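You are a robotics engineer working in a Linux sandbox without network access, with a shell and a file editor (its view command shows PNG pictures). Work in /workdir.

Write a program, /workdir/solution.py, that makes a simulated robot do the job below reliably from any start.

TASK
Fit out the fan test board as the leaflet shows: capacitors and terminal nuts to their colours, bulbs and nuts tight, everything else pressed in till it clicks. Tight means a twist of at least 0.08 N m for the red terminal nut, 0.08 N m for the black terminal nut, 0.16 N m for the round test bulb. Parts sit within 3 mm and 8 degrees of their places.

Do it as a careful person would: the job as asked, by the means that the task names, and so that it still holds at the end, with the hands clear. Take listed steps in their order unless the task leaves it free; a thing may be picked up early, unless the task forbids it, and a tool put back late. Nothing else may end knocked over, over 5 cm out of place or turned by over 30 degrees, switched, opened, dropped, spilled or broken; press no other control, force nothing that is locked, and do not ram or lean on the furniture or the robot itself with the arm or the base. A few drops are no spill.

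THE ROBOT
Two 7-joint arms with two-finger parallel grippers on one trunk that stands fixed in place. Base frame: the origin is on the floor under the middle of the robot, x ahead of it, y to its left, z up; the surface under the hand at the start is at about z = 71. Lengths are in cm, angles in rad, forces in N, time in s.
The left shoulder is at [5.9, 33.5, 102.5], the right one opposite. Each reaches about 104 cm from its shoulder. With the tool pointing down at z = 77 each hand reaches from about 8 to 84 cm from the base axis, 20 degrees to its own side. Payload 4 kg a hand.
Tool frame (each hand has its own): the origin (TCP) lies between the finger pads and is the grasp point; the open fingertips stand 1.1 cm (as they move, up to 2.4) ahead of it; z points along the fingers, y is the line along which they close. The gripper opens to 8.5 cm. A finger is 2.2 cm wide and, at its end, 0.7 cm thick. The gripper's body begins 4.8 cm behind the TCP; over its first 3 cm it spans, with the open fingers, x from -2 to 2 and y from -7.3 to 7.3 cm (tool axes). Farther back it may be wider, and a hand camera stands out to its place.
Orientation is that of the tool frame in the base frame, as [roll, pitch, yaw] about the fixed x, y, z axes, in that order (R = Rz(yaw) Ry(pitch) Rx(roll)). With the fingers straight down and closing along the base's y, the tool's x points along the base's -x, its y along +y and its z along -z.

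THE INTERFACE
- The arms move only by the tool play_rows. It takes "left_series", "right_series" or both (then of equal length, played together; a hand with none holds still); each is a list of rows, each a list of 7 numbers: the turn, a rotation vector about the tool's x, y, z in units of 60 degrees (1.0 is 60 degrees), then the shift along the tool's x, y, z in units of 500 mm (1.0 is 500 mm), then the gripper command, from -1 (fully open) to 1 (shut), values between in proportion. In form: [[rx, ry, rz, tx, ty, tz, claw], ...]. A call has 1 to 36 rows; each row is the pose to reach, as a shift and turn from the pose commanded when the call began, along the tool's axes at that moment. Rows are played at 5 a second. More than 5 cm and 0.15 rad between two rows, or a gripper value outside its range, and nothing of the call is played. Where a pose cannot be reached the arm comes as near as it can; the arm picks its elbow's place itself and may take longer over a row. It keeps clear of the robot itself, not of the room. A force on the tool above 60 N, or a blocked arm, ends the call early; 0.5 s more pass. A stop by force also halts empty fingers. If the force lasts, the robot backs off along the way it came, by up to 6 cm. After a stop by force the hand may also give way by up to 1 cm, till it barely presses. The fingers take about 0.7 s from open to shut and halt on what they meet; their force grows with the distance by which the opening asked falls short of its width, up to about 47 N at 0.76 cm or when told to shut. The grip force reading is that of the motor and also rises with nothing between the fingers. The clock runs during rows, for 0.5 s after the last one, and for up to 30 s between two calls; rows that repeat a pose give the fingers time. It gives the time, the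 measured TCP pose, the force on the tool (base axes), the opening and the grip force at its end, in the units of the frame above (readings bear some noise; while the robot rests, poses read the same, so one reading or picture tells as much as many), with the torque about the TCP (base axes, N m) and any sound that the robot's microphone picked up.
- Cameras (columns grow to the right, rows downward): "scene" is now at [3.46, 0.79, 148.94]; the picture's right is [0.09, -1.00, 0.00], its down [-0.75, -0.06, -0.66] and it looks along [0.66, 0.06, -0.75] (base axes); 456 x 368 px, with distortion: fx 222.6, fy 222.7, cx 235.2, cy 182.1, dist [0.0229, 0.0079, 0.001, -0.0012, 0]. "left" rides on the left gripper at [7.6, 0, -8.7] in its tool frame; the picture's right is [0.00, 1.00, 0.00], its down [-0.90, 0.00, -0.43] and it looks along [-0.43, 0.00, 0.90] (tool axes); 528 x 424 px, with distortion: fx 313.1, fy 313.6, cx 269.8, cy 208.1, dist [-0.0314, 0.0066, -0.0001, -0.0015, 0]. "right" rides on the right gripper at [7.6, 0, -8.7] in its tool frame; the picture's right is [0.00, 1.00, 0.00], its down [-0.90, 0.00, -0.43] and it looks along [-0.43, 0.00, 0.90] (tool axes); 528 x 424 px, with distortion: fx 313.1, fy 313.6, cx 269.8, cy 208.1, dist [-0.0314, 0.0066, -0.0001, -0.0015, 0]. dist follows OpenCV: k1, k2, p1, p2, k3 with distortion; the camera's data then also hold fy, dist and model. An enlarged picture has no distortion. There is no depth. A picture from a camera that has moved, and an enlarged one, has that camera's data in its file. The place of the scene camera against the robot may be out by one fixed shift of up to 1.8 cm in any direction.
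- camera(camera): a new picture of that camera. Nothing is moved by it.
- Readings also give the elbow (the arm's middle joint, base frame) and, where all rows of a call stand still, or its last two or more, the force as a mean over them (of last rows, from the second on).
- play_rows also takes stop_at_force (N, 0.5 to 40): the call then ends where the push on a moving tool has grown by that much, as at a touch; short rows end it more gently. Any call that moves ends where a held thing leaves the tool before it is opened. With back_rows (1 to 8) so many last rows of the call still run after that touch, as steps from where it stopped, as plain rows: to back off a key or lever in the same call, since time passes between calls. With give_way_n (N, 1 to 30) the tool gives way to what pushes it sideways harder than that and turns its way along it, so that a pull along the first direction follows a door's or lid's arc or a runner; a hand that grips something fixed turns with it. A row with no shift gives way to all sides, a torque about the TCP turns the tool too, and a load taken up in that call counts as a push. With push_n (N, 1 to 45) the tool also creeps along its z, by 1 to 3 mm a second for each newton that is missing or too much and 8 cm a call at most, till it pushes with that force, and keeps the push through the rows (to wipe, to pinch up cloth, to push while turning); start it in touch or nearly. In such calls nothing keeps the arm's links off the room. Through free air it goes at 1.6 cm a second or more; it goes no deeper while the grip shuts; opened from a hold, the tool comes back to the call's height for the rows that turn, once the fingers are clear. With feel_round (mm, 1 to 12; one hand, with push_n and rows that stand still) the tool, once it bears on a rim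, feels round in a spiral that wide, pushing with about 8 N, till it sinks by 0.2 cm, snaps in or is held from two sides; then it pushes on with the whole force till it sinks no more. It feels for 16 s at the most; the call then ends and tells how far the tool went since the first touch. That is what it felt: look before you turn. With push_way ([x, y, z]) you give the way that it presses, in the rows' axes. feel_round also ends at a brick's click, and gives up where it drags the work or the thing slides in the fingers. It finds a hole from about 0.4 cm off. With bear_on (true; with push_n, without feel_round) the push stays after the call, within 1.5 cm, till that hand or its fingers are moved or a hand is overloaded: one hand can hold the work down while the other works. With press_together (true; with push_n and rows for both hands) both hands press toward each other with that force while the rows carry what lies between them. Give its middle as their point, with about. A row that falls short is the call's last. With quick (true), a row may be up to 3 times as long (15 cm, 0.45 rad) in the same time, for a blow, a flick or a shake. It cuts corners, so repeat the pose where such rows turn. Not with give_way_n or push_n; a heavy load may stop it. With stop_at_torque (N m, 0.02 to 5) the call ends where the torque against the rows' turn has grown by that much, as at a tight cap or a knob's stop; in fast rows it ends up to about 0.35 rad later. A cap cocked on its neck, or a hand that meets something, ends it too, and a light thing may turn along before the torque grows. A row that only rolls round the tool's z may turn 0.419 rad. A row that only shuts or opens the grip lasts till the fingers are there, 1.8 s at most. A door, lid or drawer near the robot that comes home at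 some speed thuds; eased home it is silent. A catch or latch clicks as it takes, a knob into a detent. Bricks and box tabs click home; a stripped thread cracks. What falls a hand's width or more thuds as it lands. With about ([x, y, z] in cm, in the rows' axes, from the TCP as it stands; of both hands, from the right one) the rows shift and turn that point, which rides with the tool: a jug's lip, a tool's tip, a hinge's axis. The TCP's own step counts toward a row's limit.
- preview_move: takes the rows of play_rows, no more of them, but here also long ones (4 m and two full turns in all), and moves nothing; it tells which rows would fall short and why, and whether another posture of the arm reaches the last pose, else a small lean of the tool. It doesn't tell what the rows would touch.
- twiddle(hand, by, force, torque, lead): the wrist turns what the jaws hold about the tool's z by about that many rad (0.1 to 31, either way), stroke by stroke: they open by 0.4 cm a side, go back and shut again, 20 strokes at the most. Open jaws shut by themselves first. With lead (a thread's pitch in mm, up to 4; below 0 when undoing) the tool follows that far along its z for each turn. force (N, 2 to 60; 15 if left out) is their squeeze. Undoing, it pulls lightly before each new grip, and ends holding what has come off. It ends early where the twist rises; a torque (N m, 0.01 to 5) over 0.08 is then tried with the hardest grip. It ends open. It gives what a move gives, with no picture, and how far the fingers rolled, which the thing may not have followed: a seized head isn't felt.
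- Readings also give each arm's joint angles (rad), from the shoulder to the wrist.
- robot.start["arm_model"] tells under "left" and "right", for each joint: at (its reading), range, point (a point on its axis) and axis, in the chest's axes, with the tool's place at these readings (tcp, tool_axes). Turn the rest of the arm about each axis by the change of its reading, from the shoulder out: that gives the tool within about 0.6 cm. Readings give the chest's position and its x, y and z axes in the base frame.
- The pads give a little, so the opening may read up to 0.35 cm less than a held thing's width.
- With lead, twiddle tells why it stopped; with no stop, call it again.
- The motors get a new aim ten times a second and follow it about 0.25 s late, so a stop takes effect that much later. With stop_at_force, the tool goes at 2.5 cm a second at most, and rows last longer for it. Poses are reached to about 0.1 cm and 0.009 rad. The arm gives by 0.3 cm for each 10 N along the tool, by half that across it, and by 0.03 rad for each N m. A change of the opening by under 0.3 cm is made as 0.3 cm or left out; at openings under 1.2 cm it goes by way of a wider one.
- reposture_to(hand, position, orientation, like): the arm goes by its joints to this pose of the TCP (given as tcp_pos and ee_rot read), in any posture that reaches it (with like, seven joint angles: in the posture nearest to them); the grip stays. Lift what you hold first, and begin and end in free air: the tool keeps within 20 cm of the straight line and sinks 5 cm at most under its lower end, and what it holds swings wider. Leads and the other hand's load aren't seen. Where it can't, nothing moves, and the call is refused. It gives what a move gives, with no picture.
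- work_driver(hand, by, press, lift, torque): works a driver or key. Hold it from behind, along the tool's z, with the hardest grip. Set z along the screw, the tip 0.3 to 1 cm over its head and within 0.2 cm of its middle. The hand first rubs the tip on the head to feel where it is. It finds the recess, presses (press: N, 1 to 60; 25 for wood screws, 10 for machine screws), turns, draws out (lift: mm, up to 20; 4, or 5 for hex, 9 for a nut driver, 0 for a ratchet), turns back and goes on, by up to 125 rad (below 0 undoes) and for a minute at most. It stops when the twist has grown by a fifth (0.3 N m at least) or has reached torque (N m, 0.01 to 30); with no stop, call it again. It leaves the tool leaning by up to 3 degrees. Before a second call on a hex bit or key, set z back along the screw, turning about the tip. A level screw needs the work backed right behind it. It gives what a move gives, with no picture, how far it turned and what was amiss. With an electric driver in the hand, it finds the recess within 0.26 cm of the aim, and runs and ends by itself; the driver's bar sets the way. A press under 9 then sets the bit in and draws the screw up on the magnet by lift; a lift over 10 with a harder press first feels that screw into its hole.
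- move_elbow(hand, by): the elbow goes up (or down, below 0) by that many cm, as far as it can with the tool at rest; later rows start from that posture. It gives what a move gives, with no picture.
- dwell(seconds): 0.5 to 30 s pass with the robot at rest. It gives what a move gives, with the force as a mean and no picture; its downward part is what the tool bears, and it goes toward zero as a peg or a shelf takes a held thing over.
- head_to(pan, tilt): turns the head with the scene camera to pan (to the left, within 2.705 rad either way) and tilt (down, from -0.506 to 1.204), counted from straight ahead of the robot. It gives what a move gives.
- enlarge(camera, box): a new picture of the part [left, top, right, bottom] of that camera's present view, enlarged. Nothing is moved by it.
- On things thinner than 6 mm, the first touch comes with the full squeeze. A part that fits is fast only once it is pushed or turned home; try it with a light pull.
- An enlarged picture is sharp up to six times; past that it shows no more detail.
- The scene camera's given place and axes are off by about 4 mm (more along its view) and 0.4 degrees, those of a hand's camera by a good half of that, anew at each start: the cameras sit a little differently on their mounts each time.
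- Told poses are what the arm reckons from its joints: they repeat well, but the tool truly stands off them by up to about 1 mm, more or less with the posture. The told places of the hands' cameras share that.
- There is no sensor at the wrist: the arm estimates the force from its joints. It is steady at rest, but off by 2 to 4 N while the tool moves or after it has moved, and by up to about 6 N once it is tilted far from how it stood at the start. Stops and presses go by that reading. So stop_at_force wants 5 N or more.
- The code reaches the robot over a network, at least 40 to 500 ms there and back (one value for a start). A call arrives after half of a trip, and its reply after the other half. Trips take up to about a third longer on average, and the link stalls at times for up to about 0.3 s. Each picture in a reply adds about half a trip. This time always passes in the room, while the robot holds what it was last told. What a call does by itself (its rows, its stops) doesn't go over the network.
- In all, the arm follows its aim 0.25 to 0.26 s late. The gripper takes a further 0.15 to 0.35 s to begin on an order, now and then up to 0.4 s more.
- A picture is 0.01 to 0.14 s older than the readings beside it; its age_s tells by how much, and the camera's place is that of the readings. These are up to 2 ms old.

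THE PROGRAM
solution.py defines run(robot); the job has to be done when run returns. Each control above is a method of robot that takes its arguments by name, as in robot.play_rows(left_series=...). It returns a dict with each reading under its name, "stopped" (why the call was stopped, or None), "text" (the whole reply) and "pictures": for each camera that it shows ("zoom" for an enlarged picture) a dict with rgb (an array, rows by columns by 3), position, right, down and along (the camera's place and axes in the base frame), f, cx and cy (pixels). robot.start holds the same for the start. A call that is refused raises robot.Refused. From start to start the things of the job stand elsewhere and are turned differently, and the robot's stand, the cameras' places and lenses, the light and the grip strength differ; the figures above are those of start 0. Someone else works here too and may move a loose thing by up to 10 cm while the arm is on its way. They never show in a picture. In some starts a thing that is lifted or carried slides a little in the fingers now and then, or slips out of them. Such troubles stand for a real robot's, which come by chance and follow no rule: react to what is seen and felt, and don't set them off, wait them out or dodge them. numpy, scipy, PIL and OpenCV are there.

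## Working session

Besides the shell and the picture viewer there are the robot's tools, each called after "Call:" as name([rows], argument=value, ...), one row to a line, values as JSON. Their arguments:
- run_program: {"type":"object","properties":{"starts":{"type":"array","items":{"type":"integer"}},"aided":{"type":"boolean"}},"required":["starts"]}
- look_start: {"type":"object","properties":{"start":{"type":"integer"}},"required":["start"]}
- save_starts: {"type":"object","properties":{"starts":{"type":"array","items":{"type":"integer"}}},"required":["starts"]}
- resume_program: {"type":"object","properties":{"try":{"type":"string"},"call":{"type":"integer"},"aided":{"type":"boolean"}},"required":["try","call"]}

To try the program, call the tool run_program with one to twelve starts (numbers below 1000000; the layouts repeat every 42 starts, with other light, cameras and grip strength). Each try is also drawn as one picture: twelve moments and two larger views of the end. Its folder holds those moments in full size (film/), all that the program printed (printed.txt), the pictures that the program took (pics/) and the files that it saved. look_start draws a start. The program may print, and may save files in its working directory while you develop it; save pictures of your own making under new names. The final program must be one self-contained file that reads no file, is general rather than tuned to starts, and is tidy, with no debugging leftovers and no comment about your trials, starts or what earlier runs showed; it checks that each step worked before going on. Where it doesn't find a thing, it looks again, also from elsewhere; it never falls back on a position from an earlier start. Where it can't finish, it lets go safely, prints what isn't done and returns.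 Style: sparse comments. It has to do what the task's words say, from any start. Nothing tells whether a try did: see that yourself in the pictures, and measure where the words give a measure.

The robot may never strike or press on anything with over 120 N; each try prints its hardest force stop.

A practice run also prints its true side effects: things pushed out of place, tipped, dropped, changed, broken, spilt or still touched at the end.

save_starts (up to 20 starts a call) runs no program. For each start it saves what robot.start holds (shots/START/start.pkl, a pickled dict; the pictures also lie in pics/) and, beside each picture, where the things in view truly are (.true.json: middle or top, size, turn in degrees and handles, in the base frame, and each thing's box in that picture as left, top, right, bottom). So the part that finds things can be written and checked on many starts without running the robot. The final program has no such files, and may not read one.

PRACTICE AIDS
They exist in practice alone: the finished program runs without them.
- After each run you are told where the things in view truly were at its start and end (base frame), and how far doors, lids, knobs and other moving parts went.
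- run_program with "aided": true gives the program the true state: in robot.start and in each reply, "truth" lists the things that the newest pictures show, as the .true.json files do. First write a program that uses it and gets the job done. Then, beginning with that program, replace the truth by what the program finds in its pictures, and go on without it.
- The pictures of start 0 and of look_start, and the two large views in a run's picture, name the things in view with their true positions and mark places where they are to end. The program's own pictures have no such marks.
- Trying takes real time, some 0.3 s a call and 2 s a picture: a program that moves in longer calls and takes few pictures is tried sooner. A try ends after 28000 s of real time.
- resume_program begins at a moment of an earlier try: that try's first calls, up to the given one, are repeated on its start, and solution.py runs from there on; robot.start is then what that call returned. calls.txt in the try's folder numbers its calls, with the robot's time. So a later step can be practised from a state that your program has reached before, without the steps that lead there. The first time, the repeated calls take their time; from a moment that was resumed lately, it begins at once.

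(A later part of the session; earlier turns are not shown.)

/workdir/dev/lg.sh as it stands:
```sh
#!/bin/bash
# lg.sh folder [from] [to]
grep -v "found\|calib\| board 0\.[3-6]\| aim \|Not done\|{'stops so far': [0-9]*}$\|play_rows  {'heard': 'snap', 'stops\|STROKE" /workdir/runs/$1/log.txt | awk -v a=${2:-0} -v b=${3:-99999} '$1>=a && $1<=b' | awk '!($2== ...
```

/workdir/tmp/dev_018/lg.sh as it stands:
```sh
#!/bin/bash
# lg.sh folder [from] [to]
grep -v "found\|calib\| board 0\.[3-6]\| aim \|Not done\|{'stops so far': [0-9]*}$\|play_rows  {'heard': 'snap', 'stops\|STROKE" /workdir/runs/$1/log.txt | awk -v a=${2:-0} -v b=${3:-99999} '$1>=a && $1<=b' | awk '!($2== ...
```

Call:
run_program(starts=[0,2,4,6,8,10,11,12], aided=true)

```text
start 0: the program ran to its end; ended at 1852 s after 937 calls; force stops 0; side effects: none; picture: runs/020_start0/film.png
truly, at the start (base frame, cm): fan test board middle [60.5, -1.0, 74.7], turned -90.0 degrees; white rocker module middle [56.9, -20.5, 72.9], turned 101.0 degrees; white rocker module middle [56.2, -28.4, 73.3], turned -90.0 degrees; white rocker module middle [54.4, -33.0, 72.9], turned 37.0 degrees; white rocker module middle [69.1, -45.0, 72.6], turned -49.0 degrees; cream regulator module middle [50.0, -25.8, 73.7], turned -30.0 degrees; black regulator knob middle [43.7, -17.8, 72.3], turned -19.0 degrees; red neon lens middle [41.9, -38.0, 72.6], turned -53.0 degrees; white test capacitor middle [76.2, -34.0, 72.2], turned -2.0 degrees; yellow test capacitor middle [69.1, -23.0, 72.6], turned -26.0 degrees; blue test capacitor middle [74.8, -25.1, 72.2], turned -158.0 degrees; green test capacitor middle [78.7, -32.9, 72.2], turned 176.0 degrees; porcelain fuse carrier middle [44.9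, 14.5, 72.0], turned -101.0 degrees; porcelain fuse carrier middle [54.7, 29.5, 73.7], turned -90.0 degrees; porcelain fuse carrier middle [54.7, 21.5, 73.7], turned -90.0 degrees; black shorting link middle [49.9, 38.7, 72.5], turned 153.0 degrees
truly, at the end (base frame, cm): fan test board middle [60.4, -1.0, 74.7], turned -90.0 degrees; white rocker module middle [60.4, -5.7, 76.0], turned -90.0 degrees; white rocker module middle [60.4, -1.4, 76.0], turned -90.0 degrees; white rocker module middle [60.3, -10.0, 76.0], turned -90.0 degrees; white rocker module middle [60.3, -14.3, 76.0], turned -90.0 degrees; cream regulator module middle [60.5, 10.2, 76.3], turned -90.0 degrees; black regulator knob middle [60.5, 10.2, 78.0], turned 24.0 degrees; red neon lens middle [60.4, 4.0, 75.9], turned -101.0 degrees; white test capacitor middle [67.6, -1.4, 77.9], turned 26.0 degrees; yellow test capacitor middle [67.6, -5.7, 78.0], turned -80.0 degrees; blue test capacitor middle [67.5, -10.0, 77.9], turned -12.0 degrees; green test capacitor middle [67.5, -14.3, 77.9], turned 116.0 degrees; porcelain fuse carrier middle [53.3, 12.1, 77.7], turned 90.0 degrees; porcelain fuse carrier middle [53.3, 7.9, 77.6], turned 90.0 degrees; porcelain fuse carrier middle [53.2, 3.7, 77.7], turned -90.0 degrees; black shorting link middle [53.2, -5.6, 76.3], turned 91.0 degrees

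start 2: the program ran to its end; ended at 2779 s after 1148 calls; force stops 0; side effects: none; picture: runs/020_start2/film.png
truly, at the start (base frame, cm): fan test board middle [55.5, 9.0, 74.7], turned -90.0 degrees; white rocker module middle [51.2, -12.2, 73.3], turned -90.0 degrees; white rocker module middle [51.2, -18.4, 73.3], turned -90.0 degrees; white rocker module middle [51.4, -29.1, 72.9], turned -67.0 degrees; white rocker module middle [35.2, -19.5, 72.8], turned -180.0 degrees; cream regulator module middle [37.1, -4.3, 72.9], turned 154.0 degrees; black regulator knob middle [40.7, -18.7, 72.7], turned -146.0 degrees; red neon lens middle [38.6, -28.0, 72.6], turned -87.0 degrees; white test capacitor middle [61.0, -10.7, 73.0], turned -62.0 degrees; yellow test capacitor middle [69.2, -14.8, 72.2], turned -18.0 degrees; blue test capacitor middle [65.4, -30.7, 72.2], turned 68.0 degrees; green test capacitor middle [59.7, -23.3, 73.0], turned 17.0 degrees; porcelain fuse carrier middle [41.9, 47.3, 72.9], turned -65.0 degrees; porcelain fuse carrier middle [49.2, 39.7, 73.7], turned -89.0 degrees; porcelain fuse carrier middle [49.4, 31.7, 73.7], turned -89.0 degrees; black shorting link middle [40.6, 24.3, 71.7], turned 125.0 degrees
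truly, at the end (base frame, cm): fan test board middle [55.4, 9.2, 74.7], turned -90.0 degrees; white rocker module middle [55.4, 4.5, 76.0], turned -90.0 degrees; white rocker module middle [55.4, 8.8, 76.0], turned 90.0 degrees; white rocker module middle [55.4, 0.2, 76.0], turned -91.0 degrees; white rocker module middle [55.3, -4.1, 76.0], turned -91.0 degrees; cream regulator module middle [55.5, 20.4, 76.3], turned -91.0 degrees; black regulator knob middle [55.5, 20.4, 78.0], turned -42.0 degrees; red neon lens middle [55.4, 14.2, 75.9], turned -79.0 degrees; white test capacitor middle [62.6, 8.8, 77.9], turned 56.0 degrees; yellow test capacitor middle [62.6, 4.5, 77.9], turned 45.0 degrees; blue test capacitor middle [62.6, 0.2, 77.9], turned 45.0 degrees; green test capacitor middle [62.5, -4.1, 77.9], turned 75.0 degrees; porcelain fuse carrier middle [48.3, 22.3, 77.6], turned 90.0 degrees; porcelain fuse carrier middle [48.3, 18.1, 77.7], turned -90.0 degrees; porcelain fuse carrier middle [48.3, 13.9, 77.7], turned -90.0 degrees; black shorting link middle [48.2, 4.6, 76.3], turned -91.0 degrees

start 4: the program ran to its end; ended at 6847 s after 3740 calls; force stops 0; side effects: none; picture: runs/020_start4/film.png
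truly, at the start (base frame, cm): fan test board middle [70.5, -1.0, 74.7], turned -90.0 degrees; white rocker module middle [60.4, -37.9, 72.9], turned 140.0 degrees; white rocker module middle [54.8, -12.8, 72.1], turned 136.0 degrees; white rocker module middle [56.6, -28.1, 72.9], turned 106.0 degrees; white rocker module middle [76.3, -42.0, 72.9], turned -25.0 degrees; cream regulator module middle [53.6, -21.4, 73.7], turned 59.0 degrees; black regulator knob middle [51.7, -37.0, 72.7], turned 75.0 degrees; red neon lens middle [51.5, -30.8, 72.6], turned 80.0 degrees; white test capacitor middle [84.5, -20.9, 72.2], turned -51.0 degrees; yellow test capacitor middle [82.5, -25.7, 72.2], turned -126.0 degrees; blue test capacitor middle [80.9, -35.4, 72.2], turned 174.0 degrees; green test capacitor middle [85.1, -29.7, 72.2], turned 48.0 degrees; porcelain fuse carrier middle [64.7, 37.5, 73.7], turned -90.0 degrees; porcelain fuse carrier middle [64.7, 29.5, 73.7], turned -90.0 degrees; porcelain fuse carrier middle [57.2, 19.5, 72.8], turned -128.0 degrees; black shorting link middle [56.2, 39.0, 73.6], turned -90.0 degrees
truly, at the end (base frame, cm): fan test board middle [70.4, -0.9, 74.7], turned -90.0 degrees; white rocker module middle [70.4, -9.9, 76.0], turned -89.0 degrees; white rocker module middle [70.4, -5.6, 76.0], turned -90.0 degrees; white rocker module middle [70.4, -14.2, 76.0], turned 90.0 degrees; white rocker module middle [70.4, -1.3, 76.0], turned -90.0 degrees; cream regulator module middle [70.4, 10.3, 76.3], turned 91.0 degrees; black regulator knob middle [70.4, 10.3, 78.0], turned 61.0 degrees; red neon lens middle [70.4, 4.1, 75.9], turned -3.0 degrees; white test capacitor middle [77.6, -1.3, 77.9], turned -60.0 degrees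; yellow test capacitor middle [77.6, -5.6, 77.9], turned -131.0 degrees; blue test capacitor middle [77.6, -9.9, 77.9], turned -150.0 degrees; green test capacitor middle [77.6, -14.2, 77.9], turned -105.0 degrees; porcelain fuse carrier middle [63.2, 12.1, 77.7], turned -90.0 degrees; porcelain fuse carrier middle [63.2, 3.7, 77.7], turned -90.0 degrees; porcelain fuse carrier middle [63.2, 7.9, 77.7], turned 90.0 degrees; black shorting link middle [63.2, -1.3, 76.3], turned -89.0 degrees

start 6: the program ran to its end; ended at 2109 s after 982 calls; force stops 0; side effects: none; picture: runs/020_start6/film.png
truly, at the start (base frame, cm): fan test board middle [65.5, -6.0, 74.7], turned -90.0 degrees; white rocker module middle [57.7, -38.6, 72.9], turned 69.0 degrees; white rocker module middle [62.9, -41.7, 72.9], turned 174.0 degrees; white rocker module middle [50.8, -20.9, 72.1], turned 6.0 degrees; white rocker module middle [71.8, -47.6, 72.9], turned -106.0 degrees; cream regulator module middle [46.6, -35.0, 73.7], turned -86.0 degrees; black regulator knob middle [53.6, -27.7, 72.7], turned 24.0 degrees; red neon lens middle [58.8, -43.9, 72.6], turned -120.0 degrees; white test capacitor middle [75.8, -25.3, 72.2], turned 12.0 degrees; yellow test capacitor middle [80.2, -34.7, 72.2], turned -137.0 degrees; green test capacitor middle [77.0, -31.2, 72.2], turned -3.0 degrees; porcelain fuse carrier middle [56.5, 32.5, 72.8], turned 17.0 degrees; porcelain fuse carrier middle [53.5, 16.6, 72.8], turned 94.0 degrees; porcelain fuse carrier middle [61.0, 17.5, 73.7], turned -93.0 degrees; black shorting link middle [48.9, 19.4, 72.5], turned -177.0 degrees; black shorting link middle [49.7, 32.7, 72.5], turned -144.0 degrees
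truly, at the end (base frame, cm): fan test board middle [65.4, -6.0, 74.7], turned -90.0 degrees; white rocker module middle [65.4, -15.0, 76.0], turned 90.0 degrees; white rocker module middle [65.4, -10.7, 76.0], turned -90.0 degrees; white rocker module middle [65.4, -6.4, 75.9], turned 90.0 degrees; white rocker module middle [65.4, -19.3, 76.0], turned 89.0 degrees; cream regulator module middle [65.4, 5.2, 76.3], turned 90.0 degrees; black regulator knob middle [65.4, 5.2, 78.0], turned -171.0 degrees; red neon lens middle [65.4, -1.0, 75.9], turned -46.0 degrees; white test capacitor middle [72.6, -6.5, 78.0], turned -63.0 degrees; yellow test capacitor middle [72.6, -10.7, 77.9], turned -101.0 degrees; blue test capacitor middle [72.6, -15.0, 77.9], turned -60.0 degrees; green test capacitor middle [72.6, -19.3, 77.9], turned -162.0 degrees; porcelain fuse carrier middle [58.3, 7.0, 77.6], turned -90.0 degrees; porcelain fuse carrier middle [58.3, 2.8, 77.7], turned -90.0 degrees; porcelain fuse carrier middle [58.2, -1.4, 77.7], turned 90.0 degrees; black shorting link middle [58.2, -6.4, 76.3], turned -90.0 degrees

start 8: the program ran to its end; ended at 2241 s after 1157 calls; force stops 0; side effects: none; picture: runs/020_start8/film.png
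truly, at the start (base frame, cm): fan test board middle [55.5, -6.0, 74.7], turned -90.0 degrees; white rocker module middle [55.8, -41.1, 72.9], turned -102.0 degrees; white rocker module middle [48.9, -36.8, 72.9], turned -48.0 degrees; white rocker module middle [46.2, -42.5, 72.9], turned 3.0 degrees; white rocker module middle [54.3, -47.8, 72.9], turned -122.0 degrees; cream regulator module middle [37.9, -32.0, 73.7], turned -40.0 degrees; black regulator knob middle [39.0, -44.6, 72.7], turned -58.0 degrees; red neon lens middle [57.1, -28.7, 72.6], turned -85.0 degrees; white test capacitor middle [65.4, -29.1, 72.2], turned 119.0 degrees; yellow test capacitor middle [70.0, -29.6, 72.2], turned -53.0 degrees; blue test capacitor middle [60.4, -35.0, 73.0], turned 95.0 degrees; green test capacitor middle [68.3, -36.8, 72.2], turned -158.0 degrees; porcelain fuse carrier middle [51.5, 33.0, 73.7], turned -92.0 degrees; porcelain fuse carrier middle [51.2, 25.0, 73.7], turned -92.0 degrees; porcelain fuse carrier middle [50.9, 17.1, 73.7], turned -92.0 degrees; black shorting link middle [40.0, 32.9, 72.5], turned -147.0 degrees
truly, at the end (base frame, cm): fan test board middle [55.4, -5.9, 74.7], turned -91.0 degrees; white rocker module middle [55.4, -6.3, 76.0], turned 89.0 degrees; white rocker module middle [55.3, -14.9, 76.0], turned -91.0 degrees; white rocker module middle [55.4, -10.6, 76.0], turned -91.0 degrees; white rocker module middle [55.3, -19.2, 76.0], turned -91.0 degrees; cream regulator module middle [55.6, 5.3, 76.3], turned -91.0 degrees; black regulator knob middle [55.6, 5.3, 78.0], turned -135.0 degrees; red neon lens middle [55.5, -0.9, 75.9], turned -27.0 degrees; white test capacitor middle [62.6, -6.4, 77.9], turned -150.0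 degrees; yellow test capacitor middle [62.6, -10.7, 77.9], turned 58.0 degrees; blue test capacitor middle [62.5, -15.0, 77.9], turned -79.0 degrees; green test capacitor middle [62.5, -19.3, 77.9], turned -46.0 degrees; porcelain fuse carrier middle [48.4, 7.2, 77.7], turned 89.0 degrees; porcelain fuse carrier middle [48.4, 3.0, 77.7], turned -91.0 degrees; porcelain fuse carrier middle [48.3, -1.2, 77.7], turned -91.0 degrees; black shorting link middle [48.2, -10.5, 76.3], turned 90.0 degrees

start 10: the program ran to its end; ended at 2139 s after 1106 calls; force stops 0; side effects: none; picture: runs/020_start10/film.png
truly, at the start (base frame, cm): fan test board middle [70.5, -11.0, 74.7], turned -90.0 degrees; white rocker module middle [66.5, -46.3, 72.9], turned -107.0 degrees; white rocker module middle [61.2, -40.1, 72.9], turned -93.0 degrees; white rocker module middle [66.0, -38.3, 72.9], turned 172.0 degrees; white rocker module middle [69.3, -56.0, 72.4], turned -82.0 degrees; cream regulator module middle [52.8, -41.5, 73.7], turned -42.0 degrees; black regulator knob middle [51.5, -31.6, 72.7], turned 72.0 degrees; red neon lens middle [61.7, -32.4, 72.6], turned 174.0 degrees; white test capacitor middle [80.0, -38.5, 72.2], turned 109.0 degrees; yellow test capacitor middle [90.1, -44.3, 72.2], turned -52.0 degrees; blue test capacitor middle [80.5, -31.2, 72.2], turned -136.0 degrees; porcelain fuse carrier middle [64.8, 27.4, 73.7], turned -90.0 degrees; porcelain fuse carrier middle [64.9, 19.4, 73.7], turned -90.0 degrees; porcelain fuse carrier middle [59.1, 29.0, 72.9], turned -16.0 degrees; black shorting link middle [59.5, 12.0, 72.5], turned -38.0 degrees; black shorting link middle [63.7, 13.8, 72.5], turned 15.0 degrees
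truly, at the end (base frame, cm): fan test board middle [70.5, -11.0, 74.7], turned -90.0 degrees; white rocker module middle [70.4, -15.7, 76.0], turned 89.0 degrees; white rocker module middle [70.4, -24.3, 76.0], turned 89.0 degrees; white rocker module middle [70.4, -20.0, 76.0], turned 90.0 degrees; white rocker module middle [70.5, -11.4, 76.0], turned 89.0 degrees; cream regulator module middle [70.6, 0.2, 76.3], turned -90.0 degrees; black regulator knob middle [70.6, 0.2, 78.0], turned 58.0 degrees; red neon lens middle [70.5, -6.0, 75.9], turned 147.0 degrees; white test capacitor middle [77.7, -11.5, 77.9], turned -30.0 degrees; yellow test capacitor middle [77.6, -15.7, 77.9], turned -104.0 degrees; blue test capacitor middle [77.6, -20.0, 77.9], turned 63.0 degrees; green test capacitor middle [77.6, -24.4, 77.9], turned -76.0 degrees; porcelain fuse carrier middle [63.4, -2.1, 77.7], turned -90.0 degrees; porcelain fuse carrier middle [63.3, -6.3, 77.7], turned 90.0 degrees; porcelain fuse carrier middle [63.4, 2.1, 77.7], turned 90.0 degrees; black shorting link middle [63.3, -11.3, 76.3], turned -91.0 degrees

start 11: the program ran to its end; ended at 2821 s after 1214 calls; force stops 1, the hardest at 118 N; side effects: none; picture: runs/020_start11/film.png
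truly, at the start (base frame, cm): fan test board middle [55.5, -1.0, 74.7], turned -90.0 degrees; white rocker module middle [36.6, -34.0, 72.9], turned 150.0 degrees; white rocker module middle [49.9, -30.7, 72.9], turned 9.0 degrees; white rocker module middle [43.8, -35.4, 72.9], turned -78.0 degrees; white rocker module middle [40.0, -43.5, 72.9], turned -94.0 degrees; cream regulator module middle [40.6, -23.8, 73.7], turned 81.0 degrees; black regulator knob middle [49.9, -36.3, 72.7], turned 100.0 degrees; red neon lens middle [54.6, -30.7, 72.6], turned 47.0 degrees; white test capacitor middle [61.8, -35.2, 73.0], turned 30.0 degrees; yellow test capacitor middle [59.2, -22.2, 74.1], turned -90.0 degrees; blue test capacitor middle [70.8, -29.6, 72.2], turned -48.0 degrees; green test capacitor middle [69.8, -33.9, 72.2], turned -53.0 degrees; porcelain fuse carrier middle [44.0, 36.7, 72.8], turned 91.0 degrees; porcelain fuse carrier middle [50.6, 30.4, 73.7], turned -88.0 degrees; porcelain fuse carrier middle [50.9, 22.4, 73.7], turned -88.0 degrees; black shorting link middle [38.0, 12.2, 71.7], turned 68.0 degrees
truly, at the end (base frame, cm): fan test board middle [56.5, -0.9, 74.7], turned -94.0 degrees; white rocker module middle [55.7, -14.2, 76.0], turned -93.0 degrees; white rocker module middle [56.0, -9.9, 76.0], turned -94.0 degrees; white rocker module middle [56.5, -1.3, 76.0], turned -94.0 degrees; white rocker module middle [56.2, -5.6, 76.0], turned 86.0 degrees; cream regulator module middle [57.2, 10.3, 76.3], turned -94.0 degrees; black regulator knob middle [57.2, 10.3, 78.0], turned 171.0 degrees; red neon lens middle [56.9, 4.1, 75.9], turned -90.0 degrees; white test capacitor middle [63.7, -1.7, 77.9], turned -134.0 degrees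; yellow test capacitor middle [63.4, -6.0, 77.9], turned -163.0 degrees; blue test capacitor middle [63.2, -10.3, 77.9], turned -122.0 degrees; green test capacitor middle [62.9, -14.6, 78.0], turned -105.0 degrees; porcelain fuse carrier middle [50.2, 12.5, 77.7], turned 86.0 degrees; porcelain fuse carrier middle [49.9, 8.4, 77.7], turned 86.0 degrees; porcelain fuse carrier middle [49.7, 4.2, 77.7], turned 86.0 degrees; black shorting link middle [49.1, -5.1, 76.3], turned 86.0 degrees

start 12: the program ran to its end; ended at 2262 s after 1022 calls; force stops 0; side effects: none; picture: runs/020_start12/film.png
truly, at the start (base frame, cm): fan test board middle [70.5, 9.0, 74.7], turned -90.0 degrees; white rocker module middle [53.6, -25.8, 72.9], turned -78.0 degrees; white rocker module middle [67.0, -15.2, 72.9], turned -61.0 degrees; white rocker module middle [63.9, -25.5, 72.9], turned -54.0 degrees; white rocker module middle [69.3, -35.9, 72.6], turned -103.0 degrees; cream regulator module middle [60.5, -18.6, 73.7], turned 98.0 degrees; black regulator knob middle [53.6, -2.1, 71.9], turned 49.0 degrees; red neon lens middle [61.3, -10.6, 72.6], turned 13.0 degrees; white test capacitor middle [74.8, -22.8, 73.0], turned -127.0 degrees; yellow test capacitor middle [72.4, -18.4, 73.0], turned 177.0 degrees; blue test capacitor middle [85.2, -16.8, 72.2], turned 62.0 degrees; green test capacitor middle [76.6, -28.9, 73.0], turned -153.0 degrees; porcelain fuse carrier middle [64.7, 47.5, 73.7], turned -90.0 degrees; porcelain fuse carrier middle [59.8, 43.7, 72.9], turned -36.0 degrees; porcelain fuse carrier middle [64.7, 31.5, 73.7], turned -90.0 degrees; black shorting link middle [60.2, 49.3, 72.5], turned -10.0 degrees
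truly, at the end (base frame, cm): fan test board middle [70.4, 9.0, 74.7], turned -90.0 degrees; white rocker module middle [70.4, 8.6, 76.0], turned 90.0 degrees; white rocker module middle [70.4, 4.3, 76.0], turned 90.0 degrees; white rocker module middle [70.4, -4.3, 76.0], turned 90.0 degrees; white rocker module middle [70.4, 0.0, 76.0], turned -90.0 degrees; cream regulator module middle [70.4, 20.2, 76.3], turned 90.0 degrees; black regulator knob middle [70.4, 20.2, 78.0], turned 5.0 degrees; red neon lens middle [70.4, 14.0, 75.9], turned -48.0 degrees; white test capacitor middle [77.6, 8.6, 77.9], turned -5.0 degrees; yellow test capacitor middle [77.6, 4.3, 77.9], turned -140.0 degrees; blue test capacitor middle [77.6, 0.0, 77.9], turned -154.0 degrees; green test capacitor middle [77.6, -4.3, 77.9], turned -138.0 degrees; porcelain fuse carrier middle [63.2, 13.6, 77.6], turned -90.0 degrees; porcelain fuse carrier middle [63.2, 22.0, 77.7], turned -90.0 degrees; porcelain fuse carrier middle [63.2, 17.8, 77.7], turned -90.0 degrees; black shorting link middle [63.2, 8.6, 76.3], turned -90.0 degrees
```

```bash
cd /workdir; for s in 0 2 4 6 8 10 11 12; do echo "== $s"; grep -E "SETBACK|Not done|SCREWED|Traceback|Error|END|UNWIND|REFUSED" runs/020_start$s/log.txt | cut -c1-120 | head -30; done
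```

```text
== 0
 1233.2   SCREWED red nut 40.08 True
 1436.1   SCREWED black nut 38.04 True
 1588.0   SCREWED bulb 17.29 True
 1845.6   SCREWED bulb 17.29 True
 1852.3 END cpu 96 real 2639
== 2
 1018.4 SETBACK the fuse slid in the fingers
 1082.9 SETBACK the fuse is not in its place
 1233.6 SETBACK the fuse does not go in
 1328.1 SETBACK the fuse does not go in
 1520.0 SETBACK the fuse does not go in
 1610.5 SETBACK the fuse does not go in
 1667.1 SETBACK the fingers missed the fuse
 2175.0   SCREWED red nut 42.2 True
 2417.0   SCREWED black nut 38.04 True
 2592.8   SCREWED bulb 18.2 True
 2771.2   SCREWED bulb 17.05 True
 2778.8 END cpu 120 real 4062
== 4
  906.2 SETBACK the fuse slid in the fingers
  978.4 SETBACK the fuse is not in its place
 1101.0 SETBACK the fuse does not go in
 1138.4 SETBACK the fuse is not in its place
 1663.3   SCREWED red nut 42.22 True
 1986.4 SETBACK the black nut does not get to its place
 2309.4 SETBACK the black nut does not get to its place
 2622.7 SETBACK the black nut does not get to its place
 2929.8 SETBACK the black nut does not get to its place
 3202.8 SETBACK the black nut does not get to its place
 3481.0 SETBACK the black nut does not get to its place
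 3750.2 SETBACK the black nut does not get to its place
 4046.9 SETBACK the black nut does not get to its place
 4291.9   SCREWED bulb 17.22 True
 4554.1   SCREWED bulb 17.55 True
 4839.1 SETBACK the black nut does not get to its place
 5130.3 SETBACK the black nut does not get to its place
 5408.4 SETBACK the black nut does not get to its place
 5694.2 SETBACK the black nut does not get to its place
 5995.9 SETBACK the black nut does not get to its place
 6301.6 SETBACK the black nut does not get to its place
 6563.4 SETBACK the black nut does not get to its place
 6843.0 SETBACK the black nut does not get to its place
 6846.5 Not done: black nut at (-7.2, -13.5) on the board
 6846.5 END cpu 405 real 7746
== 6
 1570.7   SCREWED red nut 42.21 True
 1738.2   SCREWED black nut 42.2 True
 1852.9   SCREWED bulb 4.65 False
 1874.9 SETBACK the bulb does not stand as it should
 2077.1   SCREWED bulb 17.57 True
 2094.2 SETBACK there is no way to take the bulb
 2094.2 SETBACK there is no way to take the bulb
 2094.2 SETBACK there is no way to take the bulb
 2094.2 SETBACK there is no way to take the bulb
 2094.2 SETBACK there is no way to take the bulb
 2094.2 SETBACK there is no way to take the bulb
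 2094.2 SETBACK there is no way to take the bulb
 2094.2 SETBACK there is no way to take the bulb
 2094.2 SETBACK there is no way to take the bulb
 2094.2 SETBACK there is no way to take the bulb
 2094.2 SETBACK there is no way to take the bulb
 2094.2 SETBACK there is no way to take the bulb
 2094.2 SETBACK there is no way to take the bulb
 2094.2 SETBACK there is no way to take the bulb
 2094.2 SETBACK there is no way to take the bulb
 2094.2 SETBACK there is no way to take the bulb
 2109.1 Not done: bulb at (7.2, 12.2) on the board
 2109.1 END cpu 111 real 2988
== 8
  829.9 SETBACK the fuse is not in its place
  895.0 SETBACK the fuse is not in its place
  959.8 SETBACK the fuse is not in its place
 1030.9 SETBACK the fuse is not in its place
 1404.9 SETBACK the fuse is not in its place
 1762.4   SCREWED red nut 42.23 True
 1924.7   SCREWED black nut 42.22 True
 2071.5   SCREWED bulb 17.31 True
 2222.4   SCREWED bulb 17.17 True
 2240.7 END cpu 134 real 3085
== 10
  526.5 SETBACK the lens slipped
 1499.2   SCREWED red nut 42.21 True
 1670.5   SCREWED black nut 42.19 True
 1875.9   SCREWED bulb 17.6 True
 2058.0   SCREWED bulb 17.92 True
 2138.6 END cpu 116 real 2889
== 11
  471.6 SETBACK the regulator is not where it was
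 1626.9   SCREWED red nut 42.22 True
 1863.5   SCREWED black nut 38.03 True
 2047.9   SCREWED bulb 17.06 True
 2174.1 SETBACK the thread of the bulb does not catch
 2259.2   SCREWED bulb 5.23 False
 2278.1 SETBACK the bulb does not stand as it should
 2306.2 SETBACK the fingers missed the bulb
 2606.6   SCREWED bulb 0.0 False
 2621.9 SETBACK the bulb does not stand as it should
 2720.7 SETBACK the bulb does not go in
 2751.5 SETBACK the bulb slipped
 2808.7 SETBACK there is no way to take the bulb
 2808.7 SETBACK there is no way to take the bulb
 2808.7 SETBACK there is no way to take the bulb
 2808.7 SETBACK there is no way to take the bulb
 2808.7 SETBACK there is no way to take the bulb
 2808.7 SETBACK there is no way to take the bulb
 2808.7 SETBACK there is no way to take the bulb
 2808.7 SETBACK there is no way to take the bulb
 2808.7 SETBACK there is no way to take the bulb
 2808.7 SETBACK there is no way to take the bulb
 2820.8 Not done: bulb at (7.2, 12.2) on the board
 2820.8 END cpu 159 real 3731
== 12
  124.0 SETBACK the rocker is not where it was
  860.0 SETBACK the green capacitor slipped
 1065.6 SETBACK the fuse is not in its place
 1631.4   SCREWED red nut 40.11 True
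 1825.8   SCREWED black nut 42.19 True
 2032.8   SCREWED bulb 17.34 True
 2255.5   SCREWED bulb 17.34 True
 2261.8 END cpu 112 real 3025
```

```bash
cd /workdir && W=170 dev/lg.sh 020_start8 740 1460
```

```text
 753.8 taker sees 0.73 [0.05 0.03 0.01]
 769.5 > insert left 1.0 w 2.4 ([ 62.5, -19.1, 80.6]), 'tilt', 15) 0.5
 781.0 TOUCH green capacitor -0.66 of 1.3 [ 0.03 -0.01]
 783.2 PUSHED green capacitor [ 0.05 -0.03 0.04] 0.66 True [ 0.1 2.1 21.9]
 788.4 ===== 11 fuse at (-7.2, 4.6) on the board cpu 67 real 1033
 788.4 > pick left 1.4 w 4.6 ([50.9, 17. , 75.4]), 'tilt', 0) 0.5
 793.2 sees 0.49 [0.1 0.01]
 800.6 in hand 0.18 [ 8.3 7.6 13.1] [-0.03 0. -0.03] [-0. 0. 0.] 
 800.6 > insert left 1.0 w 4.6 ([48.2, -1.5, 79.3]), 'tilt', 0) 0.5
 803.2 in hand 0.17 [ 8. 6.8 15.1] [-0.74 0. 0.17] [ 0. -22.8 -0. ] SLID
 803.2 > insert left 1.5 w 4.6 ([48.2, -1.4, 79.6]), 'tilt', 23) 0.5
 805.9 board 0.7 [0.01 0.02 0.02] -0.0
 812.9 TOUCH fuse -1.03 of 1.1 [-0.01 -0.17]
 815.1 PUSHED fuse [ 0.01 -0.3 -0.12] 0.4 False [-0.9 1.2 27.1]
 823.9 board 0.7 [ 0.04 -0.01 -0.01] 0.0
 828.5 thumb touches -0.88 expected 0.0
 829.9 SETBACK the fuse is not in its place
 844.8 inspect [48.28 -1.42 71. ] missing []
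 844.8 > pick left 1.4 w 4.6 ([51.2, 24.9, 75.4]), 'tilt', 3) 0.5
 857.8 sees 0.41 [0.03 0.04]
 865.0 in hand 0.25 [ 6. 5.9 14.9] [-0.81 0.01 0.26] [ 0.1 -22.5 -0.3] SLID
 865.0 > insert left 1.5 w 4.6 ([48.3, -1.4, 79.8]), 'tilt', 23) 0.5
 871.6 board 0.7 [-0.02 0. 0.01] -0.1
 878.8 TOUCH fuse -1.01 of 1.1 [-0.02 -0.18]
 881.0 PUSHED fuse [ 0.02 -0.31 -0.2 ] 0.58 False [ 0.7 1.7 24.9]
 893.6 thumb touches -0.85 expected 0.0
 895.0 SETBACK the fuse is not in its place
 909.3 inspect [48.26 -1.4 71. ] missing []
 909.3 > pick left 1.4 w 4.6 ([51.6, 33. , 75.4]), 'tilt', 2) 0.5
 922.4 sees 0.45 [0.11 0.03]
 930.4 in hand 0.16 [7.2 7.3 7.2] [-0. -0. 0.] [-0. -0. -0.] 
 930.4 > insert left 0.7 w 4.6 ([48.3, -1.4, 79.3]), 'tilt', 0) 0.5
 933.9 in hand 0.14 [ 8.9 9.2 16.5] [-0.75 0. 0.18] [ 0.1 -22.5 -0.2] SLID
 933.9 > insert left 1.5 w 4.6 ([48.3, -1.4, 79.6]), 'tilt', 23) 0.5
 936.7 board 0.71 [ 0.03 -0.01 0.01] -0.0
 943.7 TOUCH fuse -1.04 of 1.1 [ 0.08 -0.19]
 945.8 PUSHED fuse [ 0.13 -0.25 -0.11] 0.73 False [ 2.7 0.8 25.6]
 958.5 thumb touches -0.86 expected 0.0
 959.8 SETBACK the fuse is not in its place
 973.5 inspect [48.26 -1.37 71.01] missing []
 973.5 > pick right 2.2 w 4.6 ([48.4, -4.6, 78.5]), 'tilt', 37) 0.5
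 984.4 sees 0.48 [0.02 0.01]
 993.8 > insert right 0.7 w 4.6 ([48.3, -1.3, 79.4]), 'tilt', 0) 0.5
 1000.8 in hand 0.2 [11.9 12.1 17.3] [-0.81 -0. 0.33] [ 0. -20.5 -0. ] SLID
 1000.8 > insert right 1.4 w 4.6 ([48.3, -1.4, 79.8]), 'tilt', 21) 0.5
 1014.6 TOUCH fuse -0.67 of 1.1 [-0.04 -0.08]
 1016.8 PUSHED fuse [-0.03 -0.04 0.39] 1.32 False [-0.7 -0.2 22.9]
 1029.5 thumb touches -0.9 expected 0.46
 1030.9 SETBACK the fuse is not in its place
 1041.7 inspect [48.32 -1.43 71. ] missing []
 1041.7 > pick left 4.7 w 4.6 ([ 48.1, -10. , 78.1]), 'tilt', 2) 0.5
 1057.8 sees 0.51 [0.1 0.03]
 1066.5 > hand over right 4.5 w 1.2 0.5
 1083.0 taker sees 0.54 [0.08 0.07 0.04]
 1099.5 in hand 0.15 [6.6 6.6 5.1] [0.02 0.01 0.04] [ 0. -0. 0.] 
 1099.5 > insert right 2.2 w 1.2 ([48.3, -1.4, 80.9]), 'tilt', 0) 0.5
 1112.3 TOUCH fuse -0.51 of 1.1 [0.07 0.02]
 1114.5 PUSHED fuse [0.05 0.05 0.22] 0.32 False [-2.1 -2.4 24.3]
 1125.8 thumb touches 0.25 expected 0.2
 1128.0 THUMB fuse right 0 35 [0.02 0.13 0.2 ] False [-0.7 -0.8 33.4]
 1130.1 THUMB fuse right 0 45 [0.02 0.15 0.19] False [-0.1 -0.5 44. ]
 1149.4 PULL rose 0.11 [ 4.6 -2. -7.9]
 1159.2 thumb touches 0.39 expected 0.25
 1161.3 THUMB fuse left 0 35 [-0.07 -0.06 0.25] False [-1.7 1.6 33.5]
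 1163.5 THUMB fuse left 0 45 [-0.08 0.02 0.25] False [ 0.7 1.4 44.2]
 1175.8 PULL rose 0.0 [ 4.8 -5.8 -6.6]
 1185.8 thumb touches 0.28 expected 0.27
 1187.9 THUMB fuse left 0 35 [-0.07 -0.02 0.25] False [-1.3 2.1 34.7]
 1190.1 THUMB fuse left 0 45 [-0.1 0.06 0.23] False [-0.3 2. 44.7]
 1202.8 PULL rose 0.08 [ 3.6 -0.8 -9. ]
 1212.5 thumb touches 0.34 expected 0.28
 1214.7 THUMB fuse left 0 35 [-0.03 -0.04 0.25] False [-0.1 2.9 34.9]
 1216.8 THUMB fuse left 0 45 [-0.04 0.03 0.23] False [-0.4 2.8 44.9]
 1229.4 PULL rose 0.13 [ 3.6 -0.6 -8.8]
 1233.1 ===== 12 fuse at (-7.2, 8.8) on the board cpu 102 real 1687
 1233.1 > pick left 3.9 w 4.6 ([48.2, -7.3, 78.1]), 'tilt', 7) 0.5
 1235.2 sees 0.13 [0.1 0.01]
 1242.4 in hand 0.39 [-4. -4.5 10.9] [-0.79 0.04 0.14] [ 0.5 7.2 -0.5] SLID
 1242.4 > hand over right 3.3 w 2.0 0.5
 1264.0 taker sees 0.35 [0.02 0.08 0.01]
 1280.4 in hand 0.08 [6.4 6.4 4. ] [0.02 0.01 0.06] [-0. 0. 0.1] 
 1280.4 > insert right 1.0 w 2.0 ([48.3, 2.8, 79.6]), 'tilt', 0) 0.5
 1292.6 TOUCH fuse -0.53 of 1.1 [ 0.01 -0.02]
 1294.8 PUSHED fuse [ 0.03 0.01 -0. ] 0.07 True [-1.1 -3.3 25.9]
 1299.7 ===== 13 fuse at (-7.2, 13.0) on the board cpu 105 real 1791
 1299.7 > pick left 3.9 w 4.6 ([48.3, -4.6, 78.3]), 'tilt', 6) 0.5
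 1308.7 sees 0.15 [0.18 0.2 ]
 1308.7 > pick left 4.1 w 4.6 ([48.2, -4.8, 78.3]), 'tilt', 10) 0.5
 1310.6 sees 0.22 [0.46 0.24]
 1310.6 > pick left 3.7 w 4.6 ([48.2, -4.8, 78.3]), 'tilt', 8) 0.5
 1312.5 sees 0.12 [0.29 0.14]
 1312.5 > pick left 3.9 w 4.6 ([48.4, -5. , 78.3]), 'tilt', 8) 0.5
 1314.3 sees 0.16 [0.17 0.15]
 1314.3 > pick left 4.5 w 4.6 ([48.4, -4.8, 78.2]), 'tilt', 8) 0.5
 1316.4 sees 0.14 [0.14 0.02]
 1326.1 in hand 0.11 [-5.9 -4.2 -0.4] [ 0.04 -0.02 0.44] [ 0. 1. -0.] SLID
 1326.1 > hand over right 3.5 w 2.0 0.5
 1333.3 in hand 0.23 [-3.3 -6.5 4.9] [-0.73 0.01 0.74] [ 0.4 40. -0.2] SLID
 1333.3 > hand over right 3.2 w 2.0 0.5
 1344.7 in hand 0.21 [ 8.1 -2.2 13.2] [-0.24 -0.01 0.3 ] [ 0.5 -1.9 -0.6] SLID
 1344.7 > hand over right 3.2 w 4.6 0.5
 1355.8 taker sees 0.04 [0.05 0.15 0.02]
 1369.8 in hand 0.01 [-7.1 -7.1 2.3] [-0.57 0. 0.02] [-0.1 0.8 0.1] SLID
 1369.8 > insert right 1.5 w 4.6 ([48.3, 7.6, 79.6]), 'tilt', 1) 0.5
 1374.7 in hand 0.2 [-3.4 -3.9 8.5] [-0.09 0.02 0.63] [-0. 2.5 0.1] SLID
 1374.7 > insert right 1.6 w 4.6 ([48.3, 7.8, 80.2]), 'tilt', 3) 0.5
 1376.5 in hand 0.16 [-1.1 -8.1 6.1] [ 0.22 -0. -0.31] [ -0.1 -24.7 0.1] SLID
 1376.5 > insert right 1.4 w 4.6 ([48.3, 6.5, 79.9]), 'tilt', 21) 0.5
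 1378.9 in hand 0.15 [ 0.9 -3.8 9.9] [-0.52 -0. 0.11] [-0. 1.3 0.1] SLID
 1378.9 > insert right 1.8 w 4.6 ([48.3, 7. , 80.2]), 'tilt', 20) 0.5
 1381.1 in hand 0.11 [11.2 -1. 8.9] [ 0. 0. -0.] [-0. 0. 0.1] 
 1382.9 in hand 0.08 [ 7.2 -2.9 7.1] [-0.01 0. -0.01] [-0. 0.1 0. ] 
 1388.5 TOUCH fuse -0.84 of 1.1 [ 0. -0.01]
 1390.6 PUSHED fuse [0.07 0.08 0.08] 1.05 False [-1.4 -1.8 25.6]
 1392.8 in hand 0.22 [-0.9 -0.7 10.4] [ 0.51 0. -0.24] [ 0.6 0.8 -0.7] SLID
 1403.6 thumb touches -0.84 expected 0.5
 1404.9 SETBACK the fuse is not in its place
 1419.6 inspect [48.28 7.12 70.99] missing []
 1419.6 > pick right 3.7 w 4.6 ([46.3, 16.6, 74.5]), 'tilt', 15) 0.5
 1434.3 sees 0.72 [0.07 0.01]
 1441.7 > hand over left 3.2 w 2.0 0.5
 1457.6 taker sees 0.75 [-0. -0.06 0.01]
```

View /workdir/runs/020_start0/film.png

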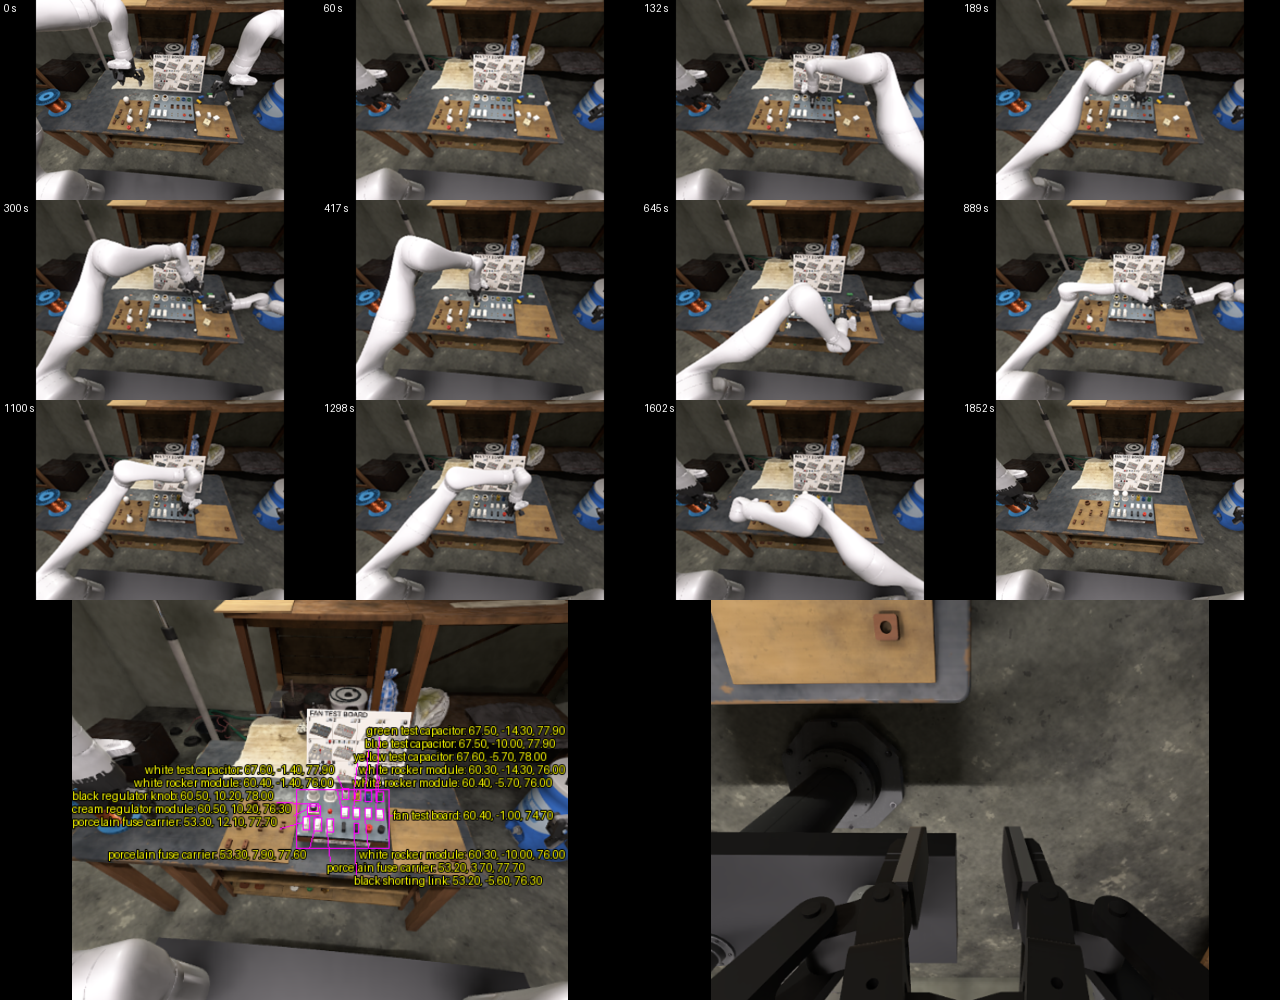

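```bash
cd /workdir && ls runs/020_start8/dbg | grep -E "^0(79|80|86|93|99)|^100" | grep pkl; cat tmp/ov.py tmp/raw.py dev/off.py; python3 tmp/ov.py 3 0.8 $(ls runs/020_start8/dbg/{0800.6,0803.2,0865.0,0930.4,0933.9,1000.8}*hand.pkl)
```

```text
0793.2_110_pick.pkl
0800.6_111_hand.pkl
0803.2_112_hand.pkl
0805.9_113_hand.pkl
0805.9_114_board.pkl
0807.8_115_hand.pkl
0807.8_116_board.pkl
0865.0_124_hand.pkl
0930.4_136_hand.pkl
0933.9_137_hand.pkl
0936.7_138_hand.pkl
0936.7_139_board.pkl
0938.5_140_hand.pkl
0938.5_141_board.pkl
0993.8_149_hand.pkl
1000.8_150_hand.pkl
1007.3_151_hand.pkl
1007.3_152_board.pkl
1009.2_153_hand.pkl
1009.2_154_board.pkl
exec(open('/workdir/dev/off.py').read())
cols=int(sys.argv[1]); sc=float(sys.argv[2]); ims=[]
for p in sys.argv[3:]:
    v,items,others=saved(p); v.rgb=255*(v.rgb.clip(0,255)/255)**0.7
    ims.append(draw(v,[(SH[n],T) for n,T in items[:1]],sc))
mont(ims,cols,labels=[p.split('/')[-3][4:]+' '+p.split('/')[-1][:6] for p in sys.argv[3:]])
import sys,pickle,cv2,numpy as np,os
cols=int(sys.argv[1]); sc=float(sys.argv[2]); ims=[]
for f in sys.argv[3:]:
    d=pickle.load(open(f,'rb')); im=cv2.imdecode(d['png'],1)[...,::-1].copy(); im=cv2.resize(im,None,fx=sc,fy=sc,interpolation=cv2.INTER_CUBIC)
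    cv2.putText(im,os.path.basename(f)[:6],(4,14),0,.5,(0,255,255),1); ims.append(im)
while len(ims)%cols: ims.append(ims[0]*0)
cv2.imwrite('/workdir/tmp/a.png',np.vstack([np.hstack(ims[k:k+cols]) for k in range(0,len(ims),cols)]))
"""offline Fitter from a state file: F=fitter(start,'runs/.../stateNN.pkl')"""
import os; os.environ['PARTS']='a_geom b_models c_vision d_arm e_bench f_plan g_job'
exec(open('/workdir/dev/lib.py').read())
def note(*a): print(*a)
class FakeRobot:
    Refused=KeyError
    def __init__(s,k): s.start=pickle.load(open(f'/workdir/shots/{k%42}/start.pkl','rb'))
def fitter(k,path):
    f=Fitter(FakeRobot(k)); d,b=pickle.load(open(path,'rb')),f.bench
    b.board,b.origin,b.mats=d['board'],d['origin'],d['mats']
    for p,v in zip(b.parts,d['parts']): p.T,p.bay,p.last_seen,p.setbacks=v
    for j,(k,done) in zip(f.jobs,d['jobs']): j.part,j.done=None if k is None else b.parts[k],done
    return f
SH={k.name:k.shape for k in KINDS.values()}; SH.update(board=BOARD,leaflet=LEAFLET,**MATS)
def saved(path):
    d=pickle.load(open(path,'rb')); v=View.__new__(View); v.f,v.centre,v.T=d['f'],d['centre'],d['T']; v.rgb=np.float32(cv2.imdecode(d['png'],1)); v.size=np.array(v.rgb.shape[1::-1])
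    v.blinds=[(SH[s] if isinstance(s,str) else hand_shape(s),T) for s,T in d['blinds']]
    return v,d['items'],[(SH[s],T) for s,T in d['others']]
```

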